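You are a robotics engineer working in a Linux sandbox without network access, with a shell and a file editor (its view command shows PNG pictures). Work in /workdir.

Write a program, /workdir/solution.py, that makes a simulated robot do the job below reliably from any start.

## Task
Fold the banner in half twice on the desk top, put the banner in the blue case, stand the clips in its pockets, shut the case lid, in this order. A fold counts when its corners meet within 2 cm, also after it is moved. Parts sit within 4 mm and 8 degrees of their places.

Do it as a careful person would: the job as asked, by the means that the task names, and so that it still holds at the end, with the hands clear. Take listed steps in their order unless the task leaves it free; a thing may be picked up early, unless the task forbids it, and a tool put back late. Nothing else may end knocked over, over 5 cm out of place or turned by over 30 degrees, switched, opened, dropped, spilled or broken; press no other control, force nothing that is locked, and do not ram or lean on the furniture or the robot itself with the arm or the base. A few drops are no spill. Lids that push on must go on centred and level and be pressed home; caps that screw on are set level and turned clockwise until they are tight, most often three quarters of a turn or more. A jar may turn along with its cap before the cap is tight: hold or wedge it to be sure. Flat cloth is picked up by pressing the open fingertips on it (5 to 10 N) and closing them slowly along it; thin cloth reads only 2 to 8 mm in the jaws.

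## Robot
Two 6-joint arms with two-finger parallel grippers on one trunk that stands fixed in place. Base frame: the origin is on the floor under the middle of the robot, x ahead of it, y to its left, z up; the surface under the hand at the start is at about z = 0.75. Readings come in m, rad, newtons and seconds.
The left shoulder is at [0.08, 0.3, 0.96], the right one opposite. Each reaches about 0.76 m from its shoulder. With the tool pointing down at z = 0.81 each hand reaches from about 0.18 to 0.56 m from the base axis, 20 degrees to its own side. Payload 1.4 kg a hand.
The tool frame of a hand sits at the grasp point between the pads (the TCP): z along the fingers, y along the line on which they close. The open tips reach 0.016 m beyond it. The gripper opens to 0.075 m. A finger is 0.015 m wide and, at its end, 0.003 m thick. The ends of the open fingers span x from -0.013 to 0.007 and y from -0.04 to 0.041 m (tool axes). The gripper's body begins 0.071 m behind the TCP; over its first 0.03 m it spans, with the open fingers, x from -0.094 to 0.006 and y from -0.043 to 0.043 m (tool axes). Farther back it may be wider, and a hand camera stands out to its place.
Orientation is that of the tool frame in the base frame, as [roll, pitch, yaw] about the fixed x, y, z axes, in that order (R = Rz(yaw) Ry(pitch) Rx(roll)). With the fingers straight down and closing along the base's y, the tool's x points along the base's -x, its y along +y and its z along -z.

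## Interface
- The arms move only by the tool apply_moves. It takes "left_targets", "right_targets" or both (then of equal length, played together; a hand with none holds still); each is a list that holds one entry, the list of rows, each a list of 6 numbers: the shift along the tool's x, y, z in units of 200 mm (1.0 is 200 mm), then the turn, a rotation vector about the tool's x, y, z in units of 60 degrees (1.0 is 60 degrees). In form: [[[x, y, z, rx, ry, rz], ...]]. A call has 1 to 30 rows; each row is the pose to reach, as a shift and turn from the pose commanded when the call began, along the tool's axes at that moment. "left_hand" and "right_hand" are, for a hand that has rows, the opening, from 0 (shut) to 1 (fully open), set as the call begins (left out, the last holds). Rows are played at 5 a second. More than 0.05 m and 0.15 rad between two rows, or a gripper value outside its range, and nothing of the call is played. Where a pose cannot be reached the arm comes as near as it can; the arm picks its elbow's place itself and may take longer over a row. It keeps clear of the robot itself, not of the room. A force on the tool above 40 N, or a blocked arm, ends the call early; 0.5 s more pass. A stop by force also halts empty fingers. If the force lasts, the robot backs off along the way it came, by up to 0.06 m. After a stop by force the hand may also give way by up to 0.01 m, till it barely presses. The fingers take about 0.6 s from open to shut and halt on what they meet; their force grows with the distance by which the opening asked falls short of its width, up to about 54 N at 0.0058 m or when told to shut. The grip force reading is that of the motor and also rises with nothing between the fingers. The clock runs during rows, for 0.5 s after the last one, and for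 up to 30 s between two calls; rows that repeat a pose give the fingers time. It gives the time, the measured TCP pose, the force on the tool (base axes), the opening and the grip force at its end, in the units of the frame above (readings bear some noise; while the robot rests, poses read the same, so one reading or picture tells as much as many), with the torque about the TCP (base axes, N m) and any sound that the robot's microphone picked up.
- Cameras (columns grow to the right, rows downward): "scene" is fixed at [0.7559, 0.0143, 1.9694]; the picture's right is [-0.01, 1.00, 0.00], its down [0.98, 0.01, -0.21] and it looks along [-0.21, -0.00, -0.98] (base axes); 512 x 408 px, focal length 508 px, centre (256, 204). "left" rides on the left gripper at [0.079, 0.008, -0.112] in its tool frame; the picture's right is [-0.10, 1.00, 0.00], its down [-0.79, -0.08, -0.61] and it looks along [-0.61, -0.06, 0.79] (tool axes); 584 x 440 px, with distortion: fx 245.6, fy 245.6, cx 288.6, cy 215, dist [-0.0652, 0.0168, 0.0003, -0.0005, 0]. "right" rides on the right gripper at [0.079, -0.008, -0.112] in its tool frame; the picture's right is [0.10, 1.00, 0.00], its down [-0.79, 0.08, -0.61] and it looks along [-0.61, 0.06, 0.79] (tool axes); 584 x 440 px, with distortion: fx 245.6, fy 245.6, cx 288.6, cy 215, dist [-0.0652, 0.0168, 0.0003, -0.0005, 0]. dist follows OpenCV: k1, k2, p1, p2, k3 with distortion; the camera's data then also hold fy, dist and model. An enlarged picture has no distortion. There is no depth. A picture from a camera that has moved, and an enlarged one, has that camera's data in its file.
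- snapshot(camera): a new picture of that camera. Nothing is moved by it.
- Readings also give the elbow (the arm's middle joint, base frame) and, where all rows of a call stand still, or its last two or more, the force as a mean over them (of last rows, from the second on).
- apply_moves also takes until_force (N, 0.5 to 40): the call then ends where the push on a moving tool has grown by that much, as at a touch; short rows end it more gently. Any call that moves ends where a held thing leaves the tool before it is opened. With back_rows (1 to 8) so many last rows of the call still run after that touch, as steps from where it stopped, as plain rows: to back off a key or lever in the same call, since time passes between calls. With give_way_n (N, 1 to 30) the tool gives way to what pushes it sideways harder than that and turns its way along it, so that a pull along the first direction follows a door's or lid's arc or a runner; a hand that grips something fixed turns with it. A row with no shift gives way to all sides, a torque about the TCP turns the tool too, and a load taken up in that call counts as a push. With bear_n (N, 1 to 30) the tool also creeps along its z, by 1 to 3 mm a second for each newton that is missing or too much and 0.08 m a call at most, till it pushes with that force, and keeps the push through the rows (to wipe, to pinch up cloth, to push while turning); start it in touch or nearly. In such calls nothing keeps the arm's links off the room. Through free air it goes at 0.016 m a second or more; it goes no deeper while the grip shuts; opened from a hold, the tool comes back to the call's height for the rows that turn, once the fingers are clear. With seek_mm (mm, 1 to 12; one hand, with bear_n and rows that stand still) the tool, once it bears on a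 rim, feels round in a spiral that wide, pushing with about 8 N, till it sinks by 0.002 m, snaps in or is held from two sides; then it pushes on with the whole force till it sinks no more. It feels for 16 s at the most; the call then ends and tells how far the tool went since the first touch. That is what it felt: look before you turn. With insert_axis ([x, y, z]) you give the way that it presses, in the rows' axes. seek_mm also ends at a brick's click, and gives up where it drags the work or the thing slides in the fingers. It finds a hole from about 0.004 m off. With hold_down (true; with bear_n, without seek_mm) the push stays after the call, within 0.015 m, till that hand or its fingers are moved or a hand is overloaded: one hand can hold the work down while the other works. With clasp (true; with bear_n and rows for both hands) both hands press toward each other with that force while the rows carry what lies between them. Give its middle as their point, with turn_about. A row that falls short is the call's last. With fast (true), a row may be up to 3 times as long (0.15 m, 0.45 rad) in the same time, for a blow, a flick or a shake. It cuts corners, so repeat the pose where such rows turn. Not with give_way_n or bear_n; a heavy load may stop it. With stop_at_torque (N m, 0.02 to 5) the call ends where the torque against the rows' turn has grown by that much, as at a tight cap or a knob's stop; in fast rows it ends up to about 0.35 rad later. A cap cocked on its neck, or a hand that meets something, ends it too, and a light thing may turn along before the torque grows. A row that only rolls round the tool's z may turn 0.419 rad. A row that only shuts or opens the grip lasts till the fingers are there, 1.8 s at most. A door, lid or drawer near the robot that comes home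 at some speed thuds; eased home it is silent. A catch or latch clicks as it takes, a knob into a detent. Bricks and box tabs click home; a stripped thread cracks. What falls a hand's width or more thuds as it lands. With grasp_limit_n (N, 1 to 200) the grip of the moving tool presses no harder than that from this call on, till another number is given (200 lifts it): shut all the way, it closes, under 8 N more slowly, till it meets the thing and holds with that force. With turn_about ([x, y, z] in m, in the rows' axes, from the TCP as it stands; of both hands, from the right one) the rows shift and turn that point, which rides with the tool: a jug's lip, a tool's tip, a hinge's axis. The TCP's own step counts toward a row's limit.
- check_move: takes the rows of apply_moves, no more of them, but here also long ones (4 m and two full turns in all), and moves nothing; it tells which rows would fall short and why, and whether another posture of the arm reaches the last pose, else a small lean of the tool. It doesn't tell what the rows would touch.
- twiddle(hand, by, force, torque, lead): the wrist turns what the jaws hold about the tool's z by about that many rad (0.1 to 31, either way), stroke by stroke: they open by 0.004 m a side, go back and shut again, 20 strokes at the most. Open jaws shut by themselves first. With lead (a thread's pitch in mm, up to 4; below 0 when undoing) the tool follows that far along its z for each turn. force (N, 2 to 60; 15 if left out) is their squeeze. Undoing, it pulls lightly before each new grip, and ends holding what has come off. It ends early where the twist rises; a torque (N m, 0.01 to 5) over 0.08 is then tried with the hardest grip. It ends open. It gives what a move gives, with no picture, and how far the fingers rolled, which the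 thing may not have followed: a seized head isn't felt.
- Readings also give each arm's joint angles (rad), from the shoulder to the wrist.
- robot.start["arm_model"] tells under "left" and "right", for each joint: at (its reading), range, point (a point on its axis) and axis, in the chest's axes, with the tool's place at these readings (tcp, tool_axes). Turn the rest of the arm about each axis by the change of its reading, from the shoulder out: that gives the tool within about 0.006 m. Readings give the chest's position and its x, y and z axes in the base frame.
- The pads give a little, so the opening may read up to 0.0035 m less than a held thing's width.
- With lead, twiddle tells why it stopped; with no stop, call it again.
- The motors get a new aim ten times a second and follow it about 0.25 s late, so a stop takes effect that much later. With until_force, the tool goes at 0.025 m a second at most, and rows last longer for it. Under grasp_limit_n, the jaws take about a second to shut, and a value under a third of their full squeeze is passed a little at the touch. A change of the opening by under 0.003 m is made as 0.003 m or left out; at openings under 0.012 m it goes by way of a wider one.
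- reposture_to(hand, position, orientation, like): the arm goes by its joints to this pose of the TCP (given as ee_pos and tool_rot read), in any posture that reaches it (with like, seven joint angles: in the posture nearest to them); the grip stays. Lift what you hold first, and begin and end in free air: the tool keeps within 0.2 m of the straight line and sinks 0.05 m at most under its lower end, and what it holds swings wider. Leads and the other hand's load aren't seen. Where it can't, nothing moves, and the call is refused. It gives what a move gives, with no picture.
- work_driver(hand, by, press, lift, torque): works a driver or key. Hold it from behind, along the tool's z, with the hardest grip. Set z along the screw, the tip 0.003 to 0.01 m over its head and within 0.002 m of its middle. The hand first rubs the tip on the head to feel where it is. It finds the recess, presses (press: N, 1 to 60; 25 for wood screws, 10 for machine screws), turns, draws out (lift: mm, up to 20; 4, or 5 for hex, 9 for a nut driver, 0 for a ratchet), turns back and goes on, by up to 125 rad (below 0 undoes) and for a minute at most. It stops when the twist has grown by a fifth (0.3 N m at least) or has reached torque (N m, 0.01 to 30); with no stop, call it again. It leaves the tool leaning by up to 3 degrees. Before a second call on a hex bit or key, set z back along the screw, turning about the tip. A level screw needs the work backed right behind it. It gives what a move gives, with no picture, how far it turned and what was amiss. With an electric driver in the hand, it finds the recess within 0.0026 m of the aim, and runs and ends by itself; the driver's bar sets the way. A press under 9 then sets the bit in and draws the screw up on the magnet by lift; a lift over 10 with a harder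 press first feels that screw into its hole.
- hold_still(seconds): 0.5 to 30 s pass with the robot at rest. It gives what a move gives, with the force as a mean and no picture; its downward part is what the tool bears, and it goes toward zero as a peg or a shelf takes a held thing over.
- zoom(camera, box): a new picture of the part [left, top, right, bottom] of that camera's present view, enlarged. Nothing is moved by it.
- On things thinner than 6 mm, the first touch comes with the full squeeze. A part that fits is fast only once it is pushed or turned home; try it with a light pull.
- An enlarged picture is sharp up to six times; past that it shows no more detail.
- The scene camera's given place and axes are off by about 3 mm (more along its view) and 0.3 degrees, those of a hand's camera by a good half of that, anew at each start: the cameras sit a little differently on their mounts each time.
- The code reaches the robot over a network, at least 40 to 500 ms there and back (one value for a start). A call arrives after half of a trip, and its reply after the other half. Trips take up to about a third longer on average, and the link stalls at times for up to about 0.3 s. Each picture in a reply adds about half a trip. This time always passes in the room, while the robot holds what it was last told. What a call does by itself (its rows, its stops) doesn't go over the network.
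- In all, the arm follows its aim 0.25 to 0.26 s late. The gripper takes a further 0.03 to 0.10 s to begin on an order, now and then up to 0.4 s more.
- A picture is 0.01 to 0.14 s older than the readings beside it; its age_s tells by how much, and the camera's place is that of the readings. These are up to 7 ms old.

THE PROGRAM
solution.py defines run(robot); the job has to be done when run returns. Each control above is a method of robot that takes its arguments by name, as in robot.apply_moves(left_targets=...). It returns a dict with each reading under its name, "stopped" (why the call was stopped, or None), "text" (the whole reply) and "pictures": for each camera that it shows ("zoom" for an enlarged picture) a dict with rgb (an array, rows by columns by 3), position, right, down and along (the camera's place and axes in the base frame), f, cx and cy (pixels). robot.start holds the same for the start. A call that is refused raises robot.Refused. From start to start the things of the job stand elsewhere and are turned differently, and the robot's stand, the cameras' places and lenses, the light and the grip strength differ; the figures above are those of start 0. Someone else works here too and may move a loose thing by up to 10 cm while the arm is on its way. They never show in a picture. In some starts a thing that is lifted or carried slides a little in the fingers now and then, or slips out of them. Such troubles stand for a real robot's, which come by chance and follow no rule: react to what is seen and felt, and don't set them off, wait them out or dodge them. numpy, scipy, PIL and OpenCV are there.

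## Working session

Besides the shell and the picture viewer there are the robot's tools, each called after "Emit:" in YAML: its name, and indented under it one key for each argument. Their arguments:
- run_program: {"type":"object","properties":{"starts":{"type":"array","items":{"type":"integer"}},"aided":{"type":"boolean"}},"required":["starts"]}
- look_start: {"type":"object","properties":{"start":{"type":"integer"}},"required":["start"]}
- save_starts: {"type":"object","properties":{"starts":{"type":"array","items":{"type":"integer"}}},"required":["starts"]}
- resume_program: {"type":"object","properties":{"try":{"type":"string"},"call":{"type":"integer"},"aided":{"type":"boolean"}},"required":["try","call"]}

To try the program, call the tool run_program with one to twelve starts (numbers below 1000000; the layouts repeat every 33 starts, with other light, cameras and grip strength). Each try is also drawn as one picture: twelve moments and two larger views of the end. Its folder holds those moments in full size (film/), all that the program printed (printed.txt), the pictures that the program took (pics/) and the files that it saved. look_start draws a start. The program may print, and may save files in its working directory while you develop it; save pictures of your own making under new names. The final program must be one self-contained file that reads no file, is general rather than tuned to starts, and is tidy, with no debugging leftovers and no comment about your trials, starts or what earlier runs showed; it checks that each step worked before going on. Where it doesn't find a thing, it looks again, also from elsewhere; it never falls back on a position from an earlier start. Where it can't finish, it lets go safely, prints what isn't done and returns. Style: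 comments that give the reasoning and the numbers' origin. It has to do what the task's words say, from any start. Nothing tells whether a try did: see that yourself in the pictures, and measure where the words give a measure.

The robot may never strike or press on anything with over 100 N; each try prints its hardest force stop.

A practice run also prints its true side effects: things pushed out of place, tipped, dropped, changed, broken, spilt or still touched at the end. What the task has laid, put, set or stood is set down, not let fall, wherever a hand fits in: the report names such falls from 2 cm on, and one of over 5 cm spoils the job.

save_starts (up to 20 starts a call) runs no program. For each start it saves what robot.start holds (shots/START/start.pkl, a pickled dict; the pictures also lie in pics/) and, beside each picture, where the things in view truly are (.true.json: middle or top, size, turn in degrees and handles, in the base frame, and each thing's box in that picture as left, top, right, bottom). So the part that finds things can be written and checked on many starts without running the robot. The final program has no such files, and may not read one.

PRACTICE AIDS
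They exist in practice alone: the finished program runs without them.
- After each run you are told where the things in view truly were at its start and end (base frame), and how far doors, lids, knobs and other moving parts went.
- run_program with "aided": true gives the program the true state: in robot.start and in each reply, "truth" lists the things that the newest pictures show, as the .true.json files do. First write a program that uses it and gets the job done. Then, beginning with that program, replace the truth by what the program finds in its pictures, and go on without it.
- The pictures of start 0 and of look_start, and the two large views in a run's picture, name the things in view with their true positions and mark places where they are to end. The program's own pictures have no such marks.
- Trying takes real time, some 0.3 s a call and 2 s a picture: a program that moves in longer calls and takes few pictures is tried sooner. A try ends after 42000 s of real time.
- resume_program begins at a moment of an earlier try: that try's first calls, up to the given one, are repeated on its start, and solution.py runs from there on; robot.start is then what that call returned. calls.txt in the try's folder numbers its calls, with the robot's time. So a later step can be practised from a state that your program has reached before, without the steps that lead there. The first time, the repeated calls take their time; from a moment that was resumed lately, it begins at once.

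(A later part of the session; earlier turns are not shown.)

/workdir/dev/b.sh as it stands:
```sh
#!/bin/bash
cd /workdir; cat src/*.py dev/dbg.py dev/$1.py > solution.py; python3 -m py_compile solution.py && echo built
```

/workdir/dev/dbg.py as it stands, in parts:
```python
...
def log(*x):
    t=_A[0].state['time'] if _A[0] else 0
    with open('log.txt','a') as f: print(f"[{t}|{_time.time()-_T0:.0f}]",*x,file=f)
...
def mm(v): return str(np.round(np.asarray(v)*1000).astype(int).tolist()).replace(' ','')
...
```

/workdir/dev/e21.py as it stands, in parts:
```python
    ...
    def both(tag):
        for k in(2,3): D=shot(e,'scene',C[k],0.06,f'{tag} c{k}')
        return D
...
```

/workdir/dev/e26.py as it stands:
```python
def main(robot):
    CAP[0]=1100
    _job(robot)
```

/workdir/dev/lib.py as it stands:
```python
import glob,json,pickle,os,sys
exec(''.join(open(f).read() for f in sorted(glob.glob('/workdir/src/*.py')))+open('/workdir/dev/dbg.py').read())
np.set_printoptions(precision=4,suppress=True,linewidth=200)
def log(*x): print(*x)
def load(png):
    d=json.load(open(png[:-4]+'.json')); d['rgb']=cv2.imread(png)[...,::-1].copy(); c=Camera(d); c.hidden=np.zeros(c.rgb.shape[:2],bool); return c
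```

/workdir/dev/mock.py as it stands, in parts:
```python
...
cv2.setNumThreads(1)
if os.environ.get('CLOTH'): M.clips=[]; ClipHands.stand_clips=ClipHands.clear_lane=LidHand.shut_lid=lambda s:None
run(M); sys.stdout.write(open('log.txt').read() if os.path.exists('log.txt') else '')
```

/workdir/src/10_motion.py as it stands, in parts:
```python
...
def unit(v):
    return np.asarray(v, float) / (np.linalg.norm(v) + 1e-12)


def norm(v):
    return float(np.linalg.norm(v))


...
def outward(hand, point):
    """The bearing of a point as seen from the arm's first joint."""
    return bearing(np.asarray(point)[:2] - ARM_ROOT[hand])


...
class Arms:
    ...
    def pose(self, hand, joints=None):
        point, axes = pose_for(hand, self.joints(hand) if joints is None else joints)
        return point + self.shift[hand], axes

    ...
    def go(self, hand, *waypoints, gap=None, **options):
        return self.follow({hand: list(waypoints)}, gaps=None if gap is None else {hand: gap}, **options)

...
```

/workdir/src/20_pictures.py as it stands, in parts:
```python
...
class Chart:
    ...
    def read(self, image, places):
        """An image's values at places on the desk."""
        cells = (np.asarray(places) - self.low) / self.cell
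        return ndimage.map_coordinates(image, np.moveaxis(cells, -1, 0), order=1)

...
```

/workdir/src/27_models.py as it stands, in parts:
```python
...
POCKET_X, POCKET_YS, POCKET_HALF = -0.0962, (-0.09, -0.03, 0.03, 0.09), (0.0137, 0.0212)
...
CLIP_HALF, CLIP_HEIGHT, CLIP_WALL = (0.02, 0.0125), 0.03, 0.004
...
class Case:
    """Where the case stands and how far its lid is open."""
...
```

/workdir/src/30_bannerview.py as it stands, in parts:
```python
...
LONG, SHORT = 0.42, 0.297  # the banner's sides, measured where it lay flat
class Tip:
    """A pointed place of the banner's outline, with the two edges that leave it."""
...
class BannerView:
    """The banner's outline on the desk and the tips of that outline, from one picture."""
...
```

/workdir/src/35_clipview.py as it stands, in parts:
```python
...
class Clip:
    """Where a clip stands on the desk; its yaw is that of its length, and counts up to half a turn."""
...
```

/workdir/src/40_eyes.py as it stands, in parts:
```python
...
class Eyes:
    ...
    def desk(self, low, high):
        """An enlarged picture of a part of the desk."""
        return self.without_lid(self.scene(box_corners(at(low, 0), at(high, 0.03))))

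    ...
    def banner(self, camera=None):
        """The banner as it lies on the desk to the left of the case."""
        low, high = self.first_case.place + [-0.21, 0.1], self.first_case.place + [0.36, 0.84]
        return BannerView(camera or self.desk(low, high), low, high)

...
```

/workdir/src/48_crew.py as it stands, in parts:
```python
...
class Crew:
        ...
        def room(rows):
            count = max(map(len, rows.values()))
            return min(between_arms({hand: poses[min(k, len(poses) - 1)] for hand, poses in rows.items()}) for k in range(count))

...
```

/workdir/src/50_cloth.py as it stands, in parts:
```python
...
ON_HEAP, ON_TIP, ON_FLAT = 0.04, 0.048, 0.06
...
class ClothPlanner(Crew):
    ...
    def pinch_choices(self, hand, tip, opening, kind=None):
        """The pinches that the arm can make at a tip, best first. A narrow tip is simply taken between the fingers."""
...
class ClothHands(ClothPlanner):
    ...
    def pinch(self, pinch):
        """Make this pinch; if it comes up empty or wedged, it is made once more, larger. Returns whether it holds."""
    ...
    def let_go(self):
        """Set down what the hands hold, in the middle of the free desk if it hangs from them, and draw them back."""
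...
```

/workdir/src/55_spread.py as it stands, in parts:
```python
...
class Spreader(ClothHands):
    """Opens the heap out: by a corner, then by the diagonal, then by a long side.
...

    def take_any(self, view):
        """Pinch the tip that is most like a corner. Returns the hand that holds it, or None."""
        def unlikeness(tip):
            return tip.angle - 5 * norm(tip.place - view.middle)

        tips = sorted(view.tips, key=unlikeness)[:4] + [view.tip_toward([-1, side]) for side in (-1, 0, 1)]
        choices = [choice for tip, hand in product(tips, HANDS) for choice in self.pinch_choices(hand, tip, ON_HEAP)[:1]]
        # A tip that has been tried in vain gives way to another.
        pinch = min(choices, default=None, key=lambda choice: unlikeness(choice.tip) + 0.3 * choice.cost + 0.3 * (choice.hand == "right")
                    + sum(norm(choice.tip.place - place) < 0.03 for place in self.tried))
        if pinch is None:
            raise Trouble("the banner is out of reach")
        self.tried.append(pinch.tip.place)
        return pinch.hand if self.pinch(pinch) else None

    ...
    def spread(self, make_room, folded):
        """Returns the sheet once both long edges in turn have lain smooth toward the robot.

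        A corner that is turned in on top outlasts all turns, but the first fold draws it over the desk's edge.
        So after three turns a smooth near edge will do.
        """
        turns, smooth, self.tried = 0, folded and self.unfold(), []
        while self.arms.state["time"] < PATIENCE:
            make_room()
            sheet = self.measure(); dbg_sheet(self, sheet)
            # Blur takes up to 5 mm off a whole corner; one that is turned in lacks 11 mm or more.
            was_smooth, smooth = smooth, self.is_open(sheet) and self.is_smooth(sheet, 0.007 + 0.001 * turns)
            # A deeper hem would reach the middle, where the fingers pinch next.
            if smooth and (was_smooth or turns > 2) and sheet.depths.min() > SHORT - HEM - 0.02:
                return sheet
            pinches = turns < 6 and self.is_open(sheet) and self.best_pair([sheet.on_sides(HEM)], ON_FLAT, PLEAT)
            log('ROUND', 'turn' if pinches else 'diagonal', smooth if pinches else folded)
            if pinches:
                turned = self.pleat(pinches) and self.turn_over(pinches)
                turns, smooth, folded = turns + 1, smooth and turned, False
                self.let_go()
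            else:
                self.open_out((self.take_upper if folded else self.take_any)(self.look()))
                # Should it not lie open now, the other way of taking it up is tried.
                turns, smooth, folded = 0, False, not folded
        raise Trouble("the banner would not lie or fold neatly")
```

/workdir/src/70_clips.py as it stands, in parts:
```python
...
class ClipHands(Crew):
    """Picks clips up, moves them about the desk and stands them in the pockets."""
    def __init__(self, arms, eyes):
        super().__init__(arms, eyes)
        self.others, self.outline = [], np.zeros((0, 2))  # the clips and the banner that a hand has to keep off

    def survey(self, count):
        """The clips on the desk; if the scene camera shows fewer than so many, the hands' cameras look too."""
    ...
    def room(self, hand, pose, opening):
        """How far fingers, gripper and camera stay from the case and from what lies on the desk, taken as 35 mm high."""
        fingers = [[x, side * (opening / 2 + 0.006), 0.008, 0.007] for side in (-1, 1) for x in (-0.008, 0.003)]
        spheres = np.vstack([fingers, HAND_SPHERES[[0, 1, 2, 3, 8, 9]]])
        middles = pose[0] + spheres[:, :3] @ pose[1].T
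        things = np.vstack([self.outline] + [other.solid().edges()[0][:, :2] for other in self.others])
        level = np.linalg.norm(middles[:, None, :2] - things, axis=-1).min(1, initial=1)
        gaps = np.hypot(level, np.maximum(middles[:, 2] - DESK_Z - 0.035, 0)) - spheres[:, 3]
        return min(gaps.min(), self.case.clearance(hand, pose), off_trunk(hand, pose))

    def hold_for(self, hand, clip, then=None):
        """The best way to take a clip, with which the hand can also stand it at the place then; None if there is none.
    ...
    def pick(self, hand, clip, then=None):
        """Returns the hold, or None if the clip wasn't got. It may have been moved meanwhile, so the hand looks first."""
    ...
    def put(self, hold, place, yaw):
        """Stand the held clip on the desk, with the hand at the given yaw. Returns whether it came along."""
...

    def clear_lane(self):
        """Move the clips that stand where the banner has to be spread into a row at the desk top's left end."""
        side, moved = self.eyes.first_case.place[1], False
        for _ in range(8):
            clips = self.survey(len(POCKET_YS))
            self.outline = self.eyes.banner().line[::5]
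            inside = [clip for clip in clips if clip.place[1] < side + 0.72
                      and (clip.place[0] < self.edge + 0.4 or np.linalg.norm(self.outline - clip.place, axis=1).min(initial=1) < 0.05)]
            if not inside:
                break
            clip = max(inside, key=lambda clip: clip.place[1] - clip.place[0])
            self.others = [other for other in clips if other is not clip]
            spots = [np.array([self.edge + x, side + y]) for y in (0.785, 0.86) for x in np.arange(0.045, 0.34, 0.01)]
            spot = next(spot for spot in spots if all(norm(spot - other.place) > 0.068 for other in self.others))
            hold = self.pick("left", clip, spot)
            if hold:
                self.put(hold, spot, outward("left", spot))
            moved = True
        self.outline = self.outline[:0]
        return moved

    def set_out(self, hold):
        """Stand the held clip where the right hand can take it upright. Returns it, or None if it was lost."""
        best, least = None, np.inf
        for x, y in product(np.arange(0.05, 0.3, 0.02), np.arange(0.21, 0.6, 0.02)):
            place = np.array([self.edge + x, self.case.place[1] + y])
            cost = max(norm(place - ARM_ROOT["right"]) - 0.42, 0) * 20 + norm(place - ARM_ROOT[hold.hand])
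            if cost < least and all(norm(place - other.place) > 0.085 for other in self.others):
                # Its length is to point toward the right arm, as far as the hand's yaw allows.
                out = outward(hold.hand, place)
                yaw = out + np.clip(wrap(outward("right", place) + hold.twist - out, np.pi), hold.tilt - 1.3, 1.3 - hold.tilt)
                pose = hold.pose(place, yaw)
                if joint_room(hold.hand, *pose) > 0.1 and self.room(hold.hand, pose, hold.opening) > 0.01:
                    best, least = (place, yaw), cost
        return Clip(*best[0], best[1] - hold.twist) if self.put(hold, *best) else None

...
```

View /workdir/v/a.png

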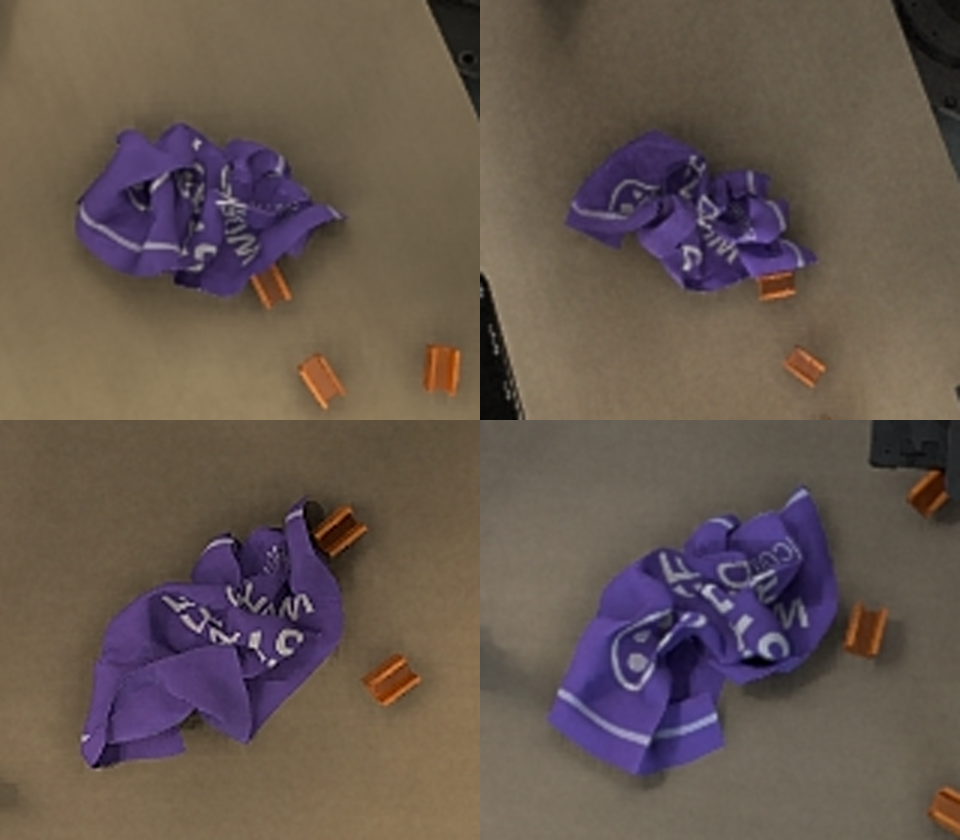

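```bash
cd /workdir; python3 - <<'E'
import re
p='src/70_clips.py'; s=open(p).read()
s=s.replace('''        self.others, self.outline = [], np.zeros((0, 2))  # the clips and the banner that a hand has to keep off''','''        self.others, self.cloth = [], np.zeros((0, 2))  # the clips and the points of the banner that a hand has to keep off''')
s=s.replace("things = np.vstack([self.outline] +","things = np.vstack([self.cloth] +")
old=s[s.index("    def clear_lane(self):"):s.index("    def set_out(self, hold):")]
new='''    def clear_lane(self, draw_heap_from):
        """Move the clips that stand where the banner has to be spread into a row at the desk top's left end."""
        side, drawn = self.eyes.first_case.place[1], 0

        def off_cloth(clip):
            return np.linalg.norm(self.cloth - clip.place, axis=1).min(initial=1)

        for _ in range(9):
            clips, view = self.survey(len(POCKET_YS)), self.eyes.banner()
            self.cloth = np.vstack([view.line[::5], view.chart.points[::8, ::8, :2][view.mask[::8, ::8] & view.found]])
            inside = [clip for clip in clips if clip.place[1] < side + 0.72 and (clip.place[0] < self.edge + 0.4 or off_cloth(clip) < 0.05)]
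            if not inside:
                break
            clip = max(inside, key=lambda clip: clip.place[1] - clip.place[0])
            # Where the heap lies against a clip, the fingers would take both.
            if off_cloth(clip) < CLIP_HALF[1] + 0.002 and view.area < 0.4 * LONG * SHORT and drawn < 2:
                draw_heap_from(clip.place, view)
                drawn += 1
                continue
            self.others = [other for other in clips if other is not clip]
            spots = [np.array([self.edge + x, side + y]) for y in (0.785, 0.86) for x in np.arange(0.045, 0.34, 0.01)]
            spot = next(spot for spot in spots if all(norm(spot - other.place) > 0.068 for other in self.others))
            hold = self.pick("left", clip, spot)
            if hold:
                self.put(hold, spot, outward("left", spot))
        self.cloth = self.cloth[:0]

'''
s=s.replace(old,new); open(p,'w').write(s)
p='src/55_spread.py'; s=open(p).read()
s=s.replace('''    def take_any(self, view):''','''    def draw_heap_from(self, place, view):
        """Pinch the heap from above near a place, lift that part and set it down farther off along the desk."""
        inward, way = unit(view.middle - place), [0, np.sign(view.middle[1] - place[1]), 0]
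        choices = self.pinch_choices("left", Tip.side(place + 0.045 * inward, inward), ON_TIP)
        log('DRAW HEAP', mm(place), len(choices))
        if choices and self.pinch(choices[0]):
            point, axes = choices[0].pose(0, shut=1)
            self.arms.go("left", *((point + np.multiply(way, off) + [0, 0, rise], axes) for off, rise in ((0.01, 0.07), (0.1, 0.07), (0.1, 0.025))))
        self.let_go()

    def take_any(self, view):''')
s=s.replace("            make_room()\n","            make_room(self.draw_heap_from)\n")
open(p,'w').write(s)
E
grep -n "def go" -A12 src/10_motion.py; grep -n "CLIP_HALF =" src/*.py; grep -n "def banner" -A8 src/40_eyes.py
sed -i 's/clear_lane=LidHand.shut_lid=lambda s:None/clear_lane=LidHand.shut_lid=lambda s,*k:None/' dev/mock.py
sed -i 's/CAP\[0\]=1100/CAP[0]=800/' dev/e26.py; dev/b.sh e26; time (FAILS=1 CLOTH=1 python3 dev/mock.py 7 3 | cut -c1-170 | tail -70)
```

```text
394:    def go(self, hand, *waypoints, gap=None, **options):
395-        return self.follow({hand: list(waypoints)}, gaps=None if gap is None else {hand: gap}, **options)
396-
397-    def grip(self, gaps, **options):
398-        return self.play({hand: [self.aim[hand]] for hand in gaps}, gaps, **options)
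399-
400-    def settle(self, hands, tolerance=0.001, tries=4):
401-        """Nudge the joints' commands till the hands, which must be free of contact, rest at their aims."""
402-        for _ in range(tries):
403-            off = [hand for hand in hands if stride(self.pose(hand), self.aim[hand]) > tolerance]
404-            if not off:
405-                return
406-            for hand in off:
138:    def banner(self, camera=None):
139-        """The banner as it lies on the desk to the left of the case."""
140-        low, high = self.first_case.place + [-0.21, 0.1], self.first_case.place + [0.36, 0.84]
141-        return BannerView(camera or self.desk(low, high), low, high)
142-
143:    def banner_near(self, hand, place, height, reach=0.13):
144-        """The banner round a place, as that hand's camera shows it."""
145-        view = BannerView(self.without_lid(self.from_hand(hand)), place - reach, place + reach, height)
146-        dbg_near(view, hand)
147-        return view
148-
149-    def clips(self, camera=None):
150-        """The clips on the desk to the left of the case."""
151-        low, high = self.first_case.place + [-0.2, 0.14], self.first_case.place + [0.42, 0.95]
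built
[57.0|10] sheet [295,138] 0.0 w 419 d [257,257,257,257,257] ext [257,420] corners [('2', 90), ('1', 90)] A 0.108
[57.0|10]   TRUE 3:[1,209,4] 0:[0,-209,4] 2:[256,209,4] 1:[255,-209,4]
[57.0|11] case [435,-315] [ -0. 105.] 1.0
[57.0|11] checkpoint flat_43 43
[57.0|17] plan ([('[443,347]', 90, 0), ('[444,-73]', 90, 0)], '[350,138]') 1.5
[69.0|17] pleat l [443,347] yaw 90 tilt 0.0 [60,36]  press -0,-0,-20 shut -0,-0,-20 risen 0,-0,0 nipped 0,-0,0 gap 0.003 
[69.0|17] pleat r [444,-73] yaw 90 tilt 0.0 [60,36]  press -0,-0,-20 shut -0,-0,-20 risen 0,-0,0 nipped 0,-0,0 gap 0.003 
[75.3|18]    still [[84,-210,-168],[339,-210,-168],[339,208,-168],[84,208,-168]] span 380
[80.4|18]    down [[-186,-209,-9],[69,-209,-9],[69,209,-9],[-186,209,-9]] span 380
[87.4|18] sheet [350,136] -0.0 w 422 d [148,149,149,149,149] ext [150,423] corners [('1', 91), ('2', 89)] A 0.063
[87.4|18] FOLD1 true 0 True top-bottom l,r ['[0,0,0]', '[0,0,0]'] [[0,-208,4],[0,-208,4],[-1,212,4],[-1,212,4]]
[87.4|18] checkpoint fold1_65 65
[99.1|18] pleat l [505,136] yaw -0 tilt 0.0 [60,36]  press -0,-0,-20 shut -0,-0,-20 risen 0,1,-1 nipped 0,1,-1 gap 0.003 
[104.7|19] sheet [349,138] -0.0 w 400 d [149,148,149,149,149] ext [149,402] corners [('1', 90), ('1', 91)] A 0.06
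[104.7|19]   keel rid0 [[1,-200,4],[1,-200,4],[0,200,4],[0,200,4]] [0, 0] seen [21,22]
[118.3|19] pleat l [352,138] yaw -0 tilt 0.0 [46,12]  press -0,-0,-20 shut -0,-0,-20 risen 0,0,-0 nipped 0,0,-0 gap 0.003 light [0.003] again [0.003]
[124.1|19] sheet [350,138] -0.0 w 384 d [147,148,149,149,149] ext [150,387] corners [('1', 91), ('1', 91)] A 0.057
[124.1|19]   keel rid1 [[1,-192,4],[1,-192,4],[0,192,4],[0,192,4]] [0, 0] seen [36,38]
[128.7|19]    hover r [0,0,0]
[135.4|19] MOCK low right 0.749
[136.3|19] MOCK low right 0.744
[137.2|19] MOCK low right 0.748
[139.0|19]    risen -19 [0,0,0]
[143.6|19]    shut [0,0,0] 0.003 light [0.003] again [0.003]
[143.6|19]   keel right [[1,-192,4],[1,-192,4],[0,192,4],[0,192,4]] [0.04, 0.003]
[148.2|20] sheet [350,136] -0.0 w 422 d [148,149,149,149,149] ext [150,423] corners [('1', 91), ('2', 89)] A 0.063
[160.9|20] sheet [350,136] -0.0 w 422 d [148,149,149,149,149] ext [150,423] corners [('1', 91), ('2', 89)] A 0.063
[160.9|20] FOLD1 true 0 True top-bottom l,r ['[0,0,0]', '[0,0,0]'] [[0,-208,4],[0,-208,4],[-1,212,4],[-1,212,4]]
[160.9|20] checkpoint fold1_133 133
[160.9|20] FLATTENED [421,422] 4
[172.6|20] pleat l [505,136] yaw -0 tilt 0.0 [60,36]  press -0,-0,-20 shut -0,-0,-20 risen 0,1,-1 nipped 0,1,-1 gap 0.003 
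[178.2|21] sheet [349,138] -0.0 w 400 d [149,148,149,149,149] ext [149,402] corners [('1', 90), ('1', 91)] A 0.06
[178.2|21]   keel rid0 [[1,-200,4],[1,-200,4],[0,200,4],[0,200,4]] [0, 0] seen [21,22]
[191.8|21] pleat l [352,138] yaw -0 tilt 0.0 [46,12]  press -0,-0,-20 shut -0,-0,-20 risen 0,0,0 nipped 0,0,0 gap 0.003 light [0.003] again [0.003]
[197.6|21] sheet [350,138] -0.0 w 384 d [147,148,149,149,149] ext [150,387] corners [('1', 91), ('1', 91)] A 0.057
[197.6|21]   keel rid1 [[1,-192,4],[1,-192,4],[0,192,4],[0,192,4]] [0, 0] seen [36,38]
[202.2|21]    hover r [0,0,0]
[208.9|21] MOCK low right 0.749
[209.8|21] MOCK low right 0.744
[210.7|21] MOCK low right 0.748
[212.5|21]    risen -19 [0,0,0]
[217.1|21]    shut [0,0,0] 0.003 light [0.003] again [0.003]
[217.1|21]   keel right [[1,-192,4],[1,-192,4],[0,192,4],[0,192,4]] [0.04, 0.003]
[220.0|21]    hover l [1,1,2]
[227.6|21] MOCK low left 0.749
[230.3|21]    risen -17 [0,0,0]
[231.4|21] MOCK low left 0.75
[232.3|21] MOCK low left 0.744
[232.3|21] MOCK low left 0.744
[233.4|21] MOCK low left 0.744
[233.4|21] MOCK low left 0.744
[233.4|21] MOCK low left 0.744
[234.9|21] MOCK low left 0.744
[235.8|21]    shut [0,0,0] 0.003 light [0.003] again [0.003]
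[235.8|21]   keel left [[1,-192,4],[1,-192,4],[0,192,4],[0,192,4]] [0.003, 0.003]
[235.8|26] plan [367,138] [(-0.15, 0.6), (0.75, 0.0)] ('[404,232]', -1.5) 1.4
[246.5|26]    still [[140,-386,-230],[140,-386,-230],[140,-2,-230],[140,-2,-230]] span 118
[261.6|26]    down [[90,-75,-10],[90,-75,-10],[-293,-48,-10],[-293,-48,-10]] span 117
[271.4|26]    opened 0 [[0,-74,4],[0,-74,4],[0,-74,4],[0,-74,4]]
[274.3|26]    FOLD2 150 0 [[0,-74,4],[0,-74,4],[0,-74,4],[0,-74,4]]
[274.3|27] case [435,-315] [ -0. 105.] 1.0
[275.6|27]    risen -23 [-1,0,1]
[279.3|27]    shut [-1,0,1] 0.003 light [0.003] again [0.003]
[288.9|27]    inside 0 [[-44,-100,4],[-44,-100,4],[-44,-100,4],[-44,-100,4]]
[294.3|28] case [435,-315] [ -0. 105.] 0.92
[294.3|28] sheet [466,-213] -1.57 w 150 d [201,201,202,200,201] ext [202,152] corners [('1', 90), ('1', 90)] A 0.03
[294.3|28] STOWED x [-45,107] y [-99,103] rim [104,124]
[294.3|28] FOLD3 true 0 True [[202,-75,4],[202,-75,4],[202,-75,4],[202,-75,4]]
[294.3|28] checkpoint fold3_244 244
[294.3|29]   ban stowed [[391,-415,4],[391,-415,4],[391,-415,4],[391,-415,4]] 0 -750 [0,0,0,0]
real	0m29.452s
user	0m28.416s
sys	0m0.742s
```

```bash
cd /workdir; cat > dev/touch.py <<'E'
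exec(open('/workdir/dev/lib.py').read())
def log(*x): pass
class E: pass
for n in (10,27,25,6):
    T=json.load(open(f'/workdir/shots/{n}/pics/000_scene.true.json'))['things']
    l=[x for x in T if x['name']=='case lid'][0]; e=E(); e.case=e.first_case=Case(l['pivot'][0]-.131,l['pivot'][1],0)
    cam=load(f'/workdir/shots/{n}/pics/000_scene.png'); v=BannerView(cam,np.array([.15,-.35]),np.array([.85,.85]))
    clips=[Clip(*x['centre'][:2],np.radians(x['yaw']),0.0) for x in T if 'clip' in x['name']]
    c=ClipHands(None,e); c.cloth=np.vstack([v.line[::5], v.chart.points[::8, ::8, :2][v.mask[::8, ::8] & v.found]]); s=Spreader(None,e)
    for k in clips:
        d=np.linalg.norm(c.cloth-k.place,axis=1).min()
        if d<.05:
            c.others=[o for o in clips if o is not k]; t=time.time(); h=c.hold_for('left',k); t=time.time()-t
            inward=unit(v.middle-k.place); ch=s.pinch_choices('left',Tip.side(k.place+.045*inward,inward),ON_TIP)
            print(n,len(c.cloth),round(v.area,3),mm(d),h and (mm(c.room('left',h.pose(k.place,h.yaw),h.opening)),h.twist,h.tilt),round(t,2),len(ch),ch and (mm(ch[0].anchor-k.place),ch[0].yaw,ch[0].tilt,mm(v.middle-k.place)))
E
grep -q "^import.*time" dev/lib.py || sed -i '1a import time' dev/touch.py; python3 dev/touch.py; (python3 dev/mock.py 13 > /tmp/m13.txt 2>&1 &) ; python3 dev/mock.py 16 > /tmp/m16.txt 2>&1; sleep 15; tail -4 /tmp/m13.txt /tmp/m16.txt | cut -c1-200; grep -c Traceback /tmp/m13.txt /tmp/m16.txt
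```

```text
10 527 0.026 4 ('-4', 0.0, np.float64(0.0)) 0.12 89 ('[33,-79]', np.float64(0.39708953112382184), 0.15, '[34,-81]')
27 646 0.031 10 ('-4', 3.141592653589793, np.float64(0.0)) 0.09 126 ('[49,-71]', np.float64(0.6028386738485925), 0, '[77,-111]')
25 654 0.032 17 ('1', 0.0, np.float64(0.0)) 0.07 147 ('[61,-61]', np.float64(0.7886739802120185), 0, '[102,-101]')
25 654 0.032 50 ('16', 0.0, np.float64(0.0)) 0.0 126 ('[-16,-85]', np.float64(-0.18465410613772515), 0, '[-28,-149]')
6 682 0.034 28 ('21', 1.5707963267948966, np.float64(0.0)) 0.02 54 ('[10,-85]', np.float64(0.11294633503674434), 0.3, '[16,-140]')
/tmp/m13.txt:0
/tmp/m16.txt:0tail: option used in invalid context -- 4
```

```bash
cd /workdir; for f in /tmp/m13.txt /tmp/m16.txt; do tail -n 3 $f | cut -c1-200; done; python3 - <<'E'
exec(open('/workdir/dev/lib.py').read())
def log(*x): pass
for n in (10,27):
    T=json.load(open(f'/workdir/shots/{n}/pics/000_scene.true.json'))['things']
    print([(t['name'][:12],t.get('centre'),t.get('box')) for t in T if 'clip' in t['name'] or 'banner'==t['name']])
    cam=load(f'/workdir/shots/{n}/pics/000_scene.png'); v=BannerView(cam,np.array([.15,-.35]),np.array([.85,.85]))
    print(v.middle,v.line.min(0),v.line.max(0))
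E
```

```text
[623.0|67] case [375,-115] [-0.  88.9] 0.3
[627.8|68] case [375,-115] [-0.  88.9] 0.3
[633.0|69] case [417,-115] [ -0.  119.5] 0.2
[625.3|62] lid press 88 [1,-1,-86] [0, 0, 0] 0
[626.4|62] lid press 96 [1,-1,-94] [0, 0, 0] 0
[630.6|62] tab [-25,25] 280
[('banner', [0.577, 0.201, 0.773], [230, 246, 321, 304]), ('orange banne', [0.564, 0.467, 0.765], [307, 353, 321, 372]), ('orange banne', [0.546, 0.291, 0.765], [289, 292, 302, 308]), ('orange banne', [0.536, 0.391, 0.765], [304, 323, 320, 341]), ('orange banne', [0.431, 0.424, 0.765], [346, 320, 358, 337])]
[0.58   0.2098] [0.4634 0.116 ] [0.6918 0.2945]
[('banner', [0.563, 0.274, 0.77], [168, 242, 253, 296]), ('orange banne', [0.49, 0.479, 0.765], [241, 314, 255, 328]), ('orange banne', [0.493, 0.385, 0.765], [232, 289, 245, 299]), ('orange banne', [0.493, 0.564, 0.765], [250, 339, 262, 354]), ('orange banne', [0.571, 0.589, 0.765], [229, 355, 243, 370])]
[0.5697 0.2735] [0.4432 0.167 ] [0.7049 0.378 ]
```

```bash
cd /workdir; grep -h "MOCK [a-z]* " /tmp/m13.txt /tmp/m16.txt | grep -v "low\|stage" | cut -c1-80 | head; grep -c " in \[" /tmp/m13.txt /tmp/m16.txt; cp -r src src_v15; dev/b.sh e26
```

```text
[227.0|21] MOCK near lid right 0.006 [0.541 0.054 0.778]
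[227.9|21] MOCK near lid right 0.001 [0.55  0.054 0.779]
[228.8|21] MOCK near lid right 0.003 [0.551 0.054 0.794]
[228.8|21] MOCK near lid right 0.004 [0.551 0.055 0.81 ]
[228.8|21] MOCK near lid right 0.006 [0.55  0.053 0.824]
[596.9|61] MOCK near lid right 0.003 [ 0.615 -0.115  1.071]
[596.9|61] MOCK near lid right -0.007 [ 0.624 -0.115  1.065]
[596.9|61] MOCK near lid right -0.012 [ 0.632 -0.115  1.06 ]
[596.9|61] MOCK near lid right -0.012 [ 0.632 -0.115  1.06 ]
[593.3|61] MOCK near lid right 0.005 [ 0.613 -0.515  1.071]
/tmp/m13.txt:4
/tmp/m16.txt:4
built
```

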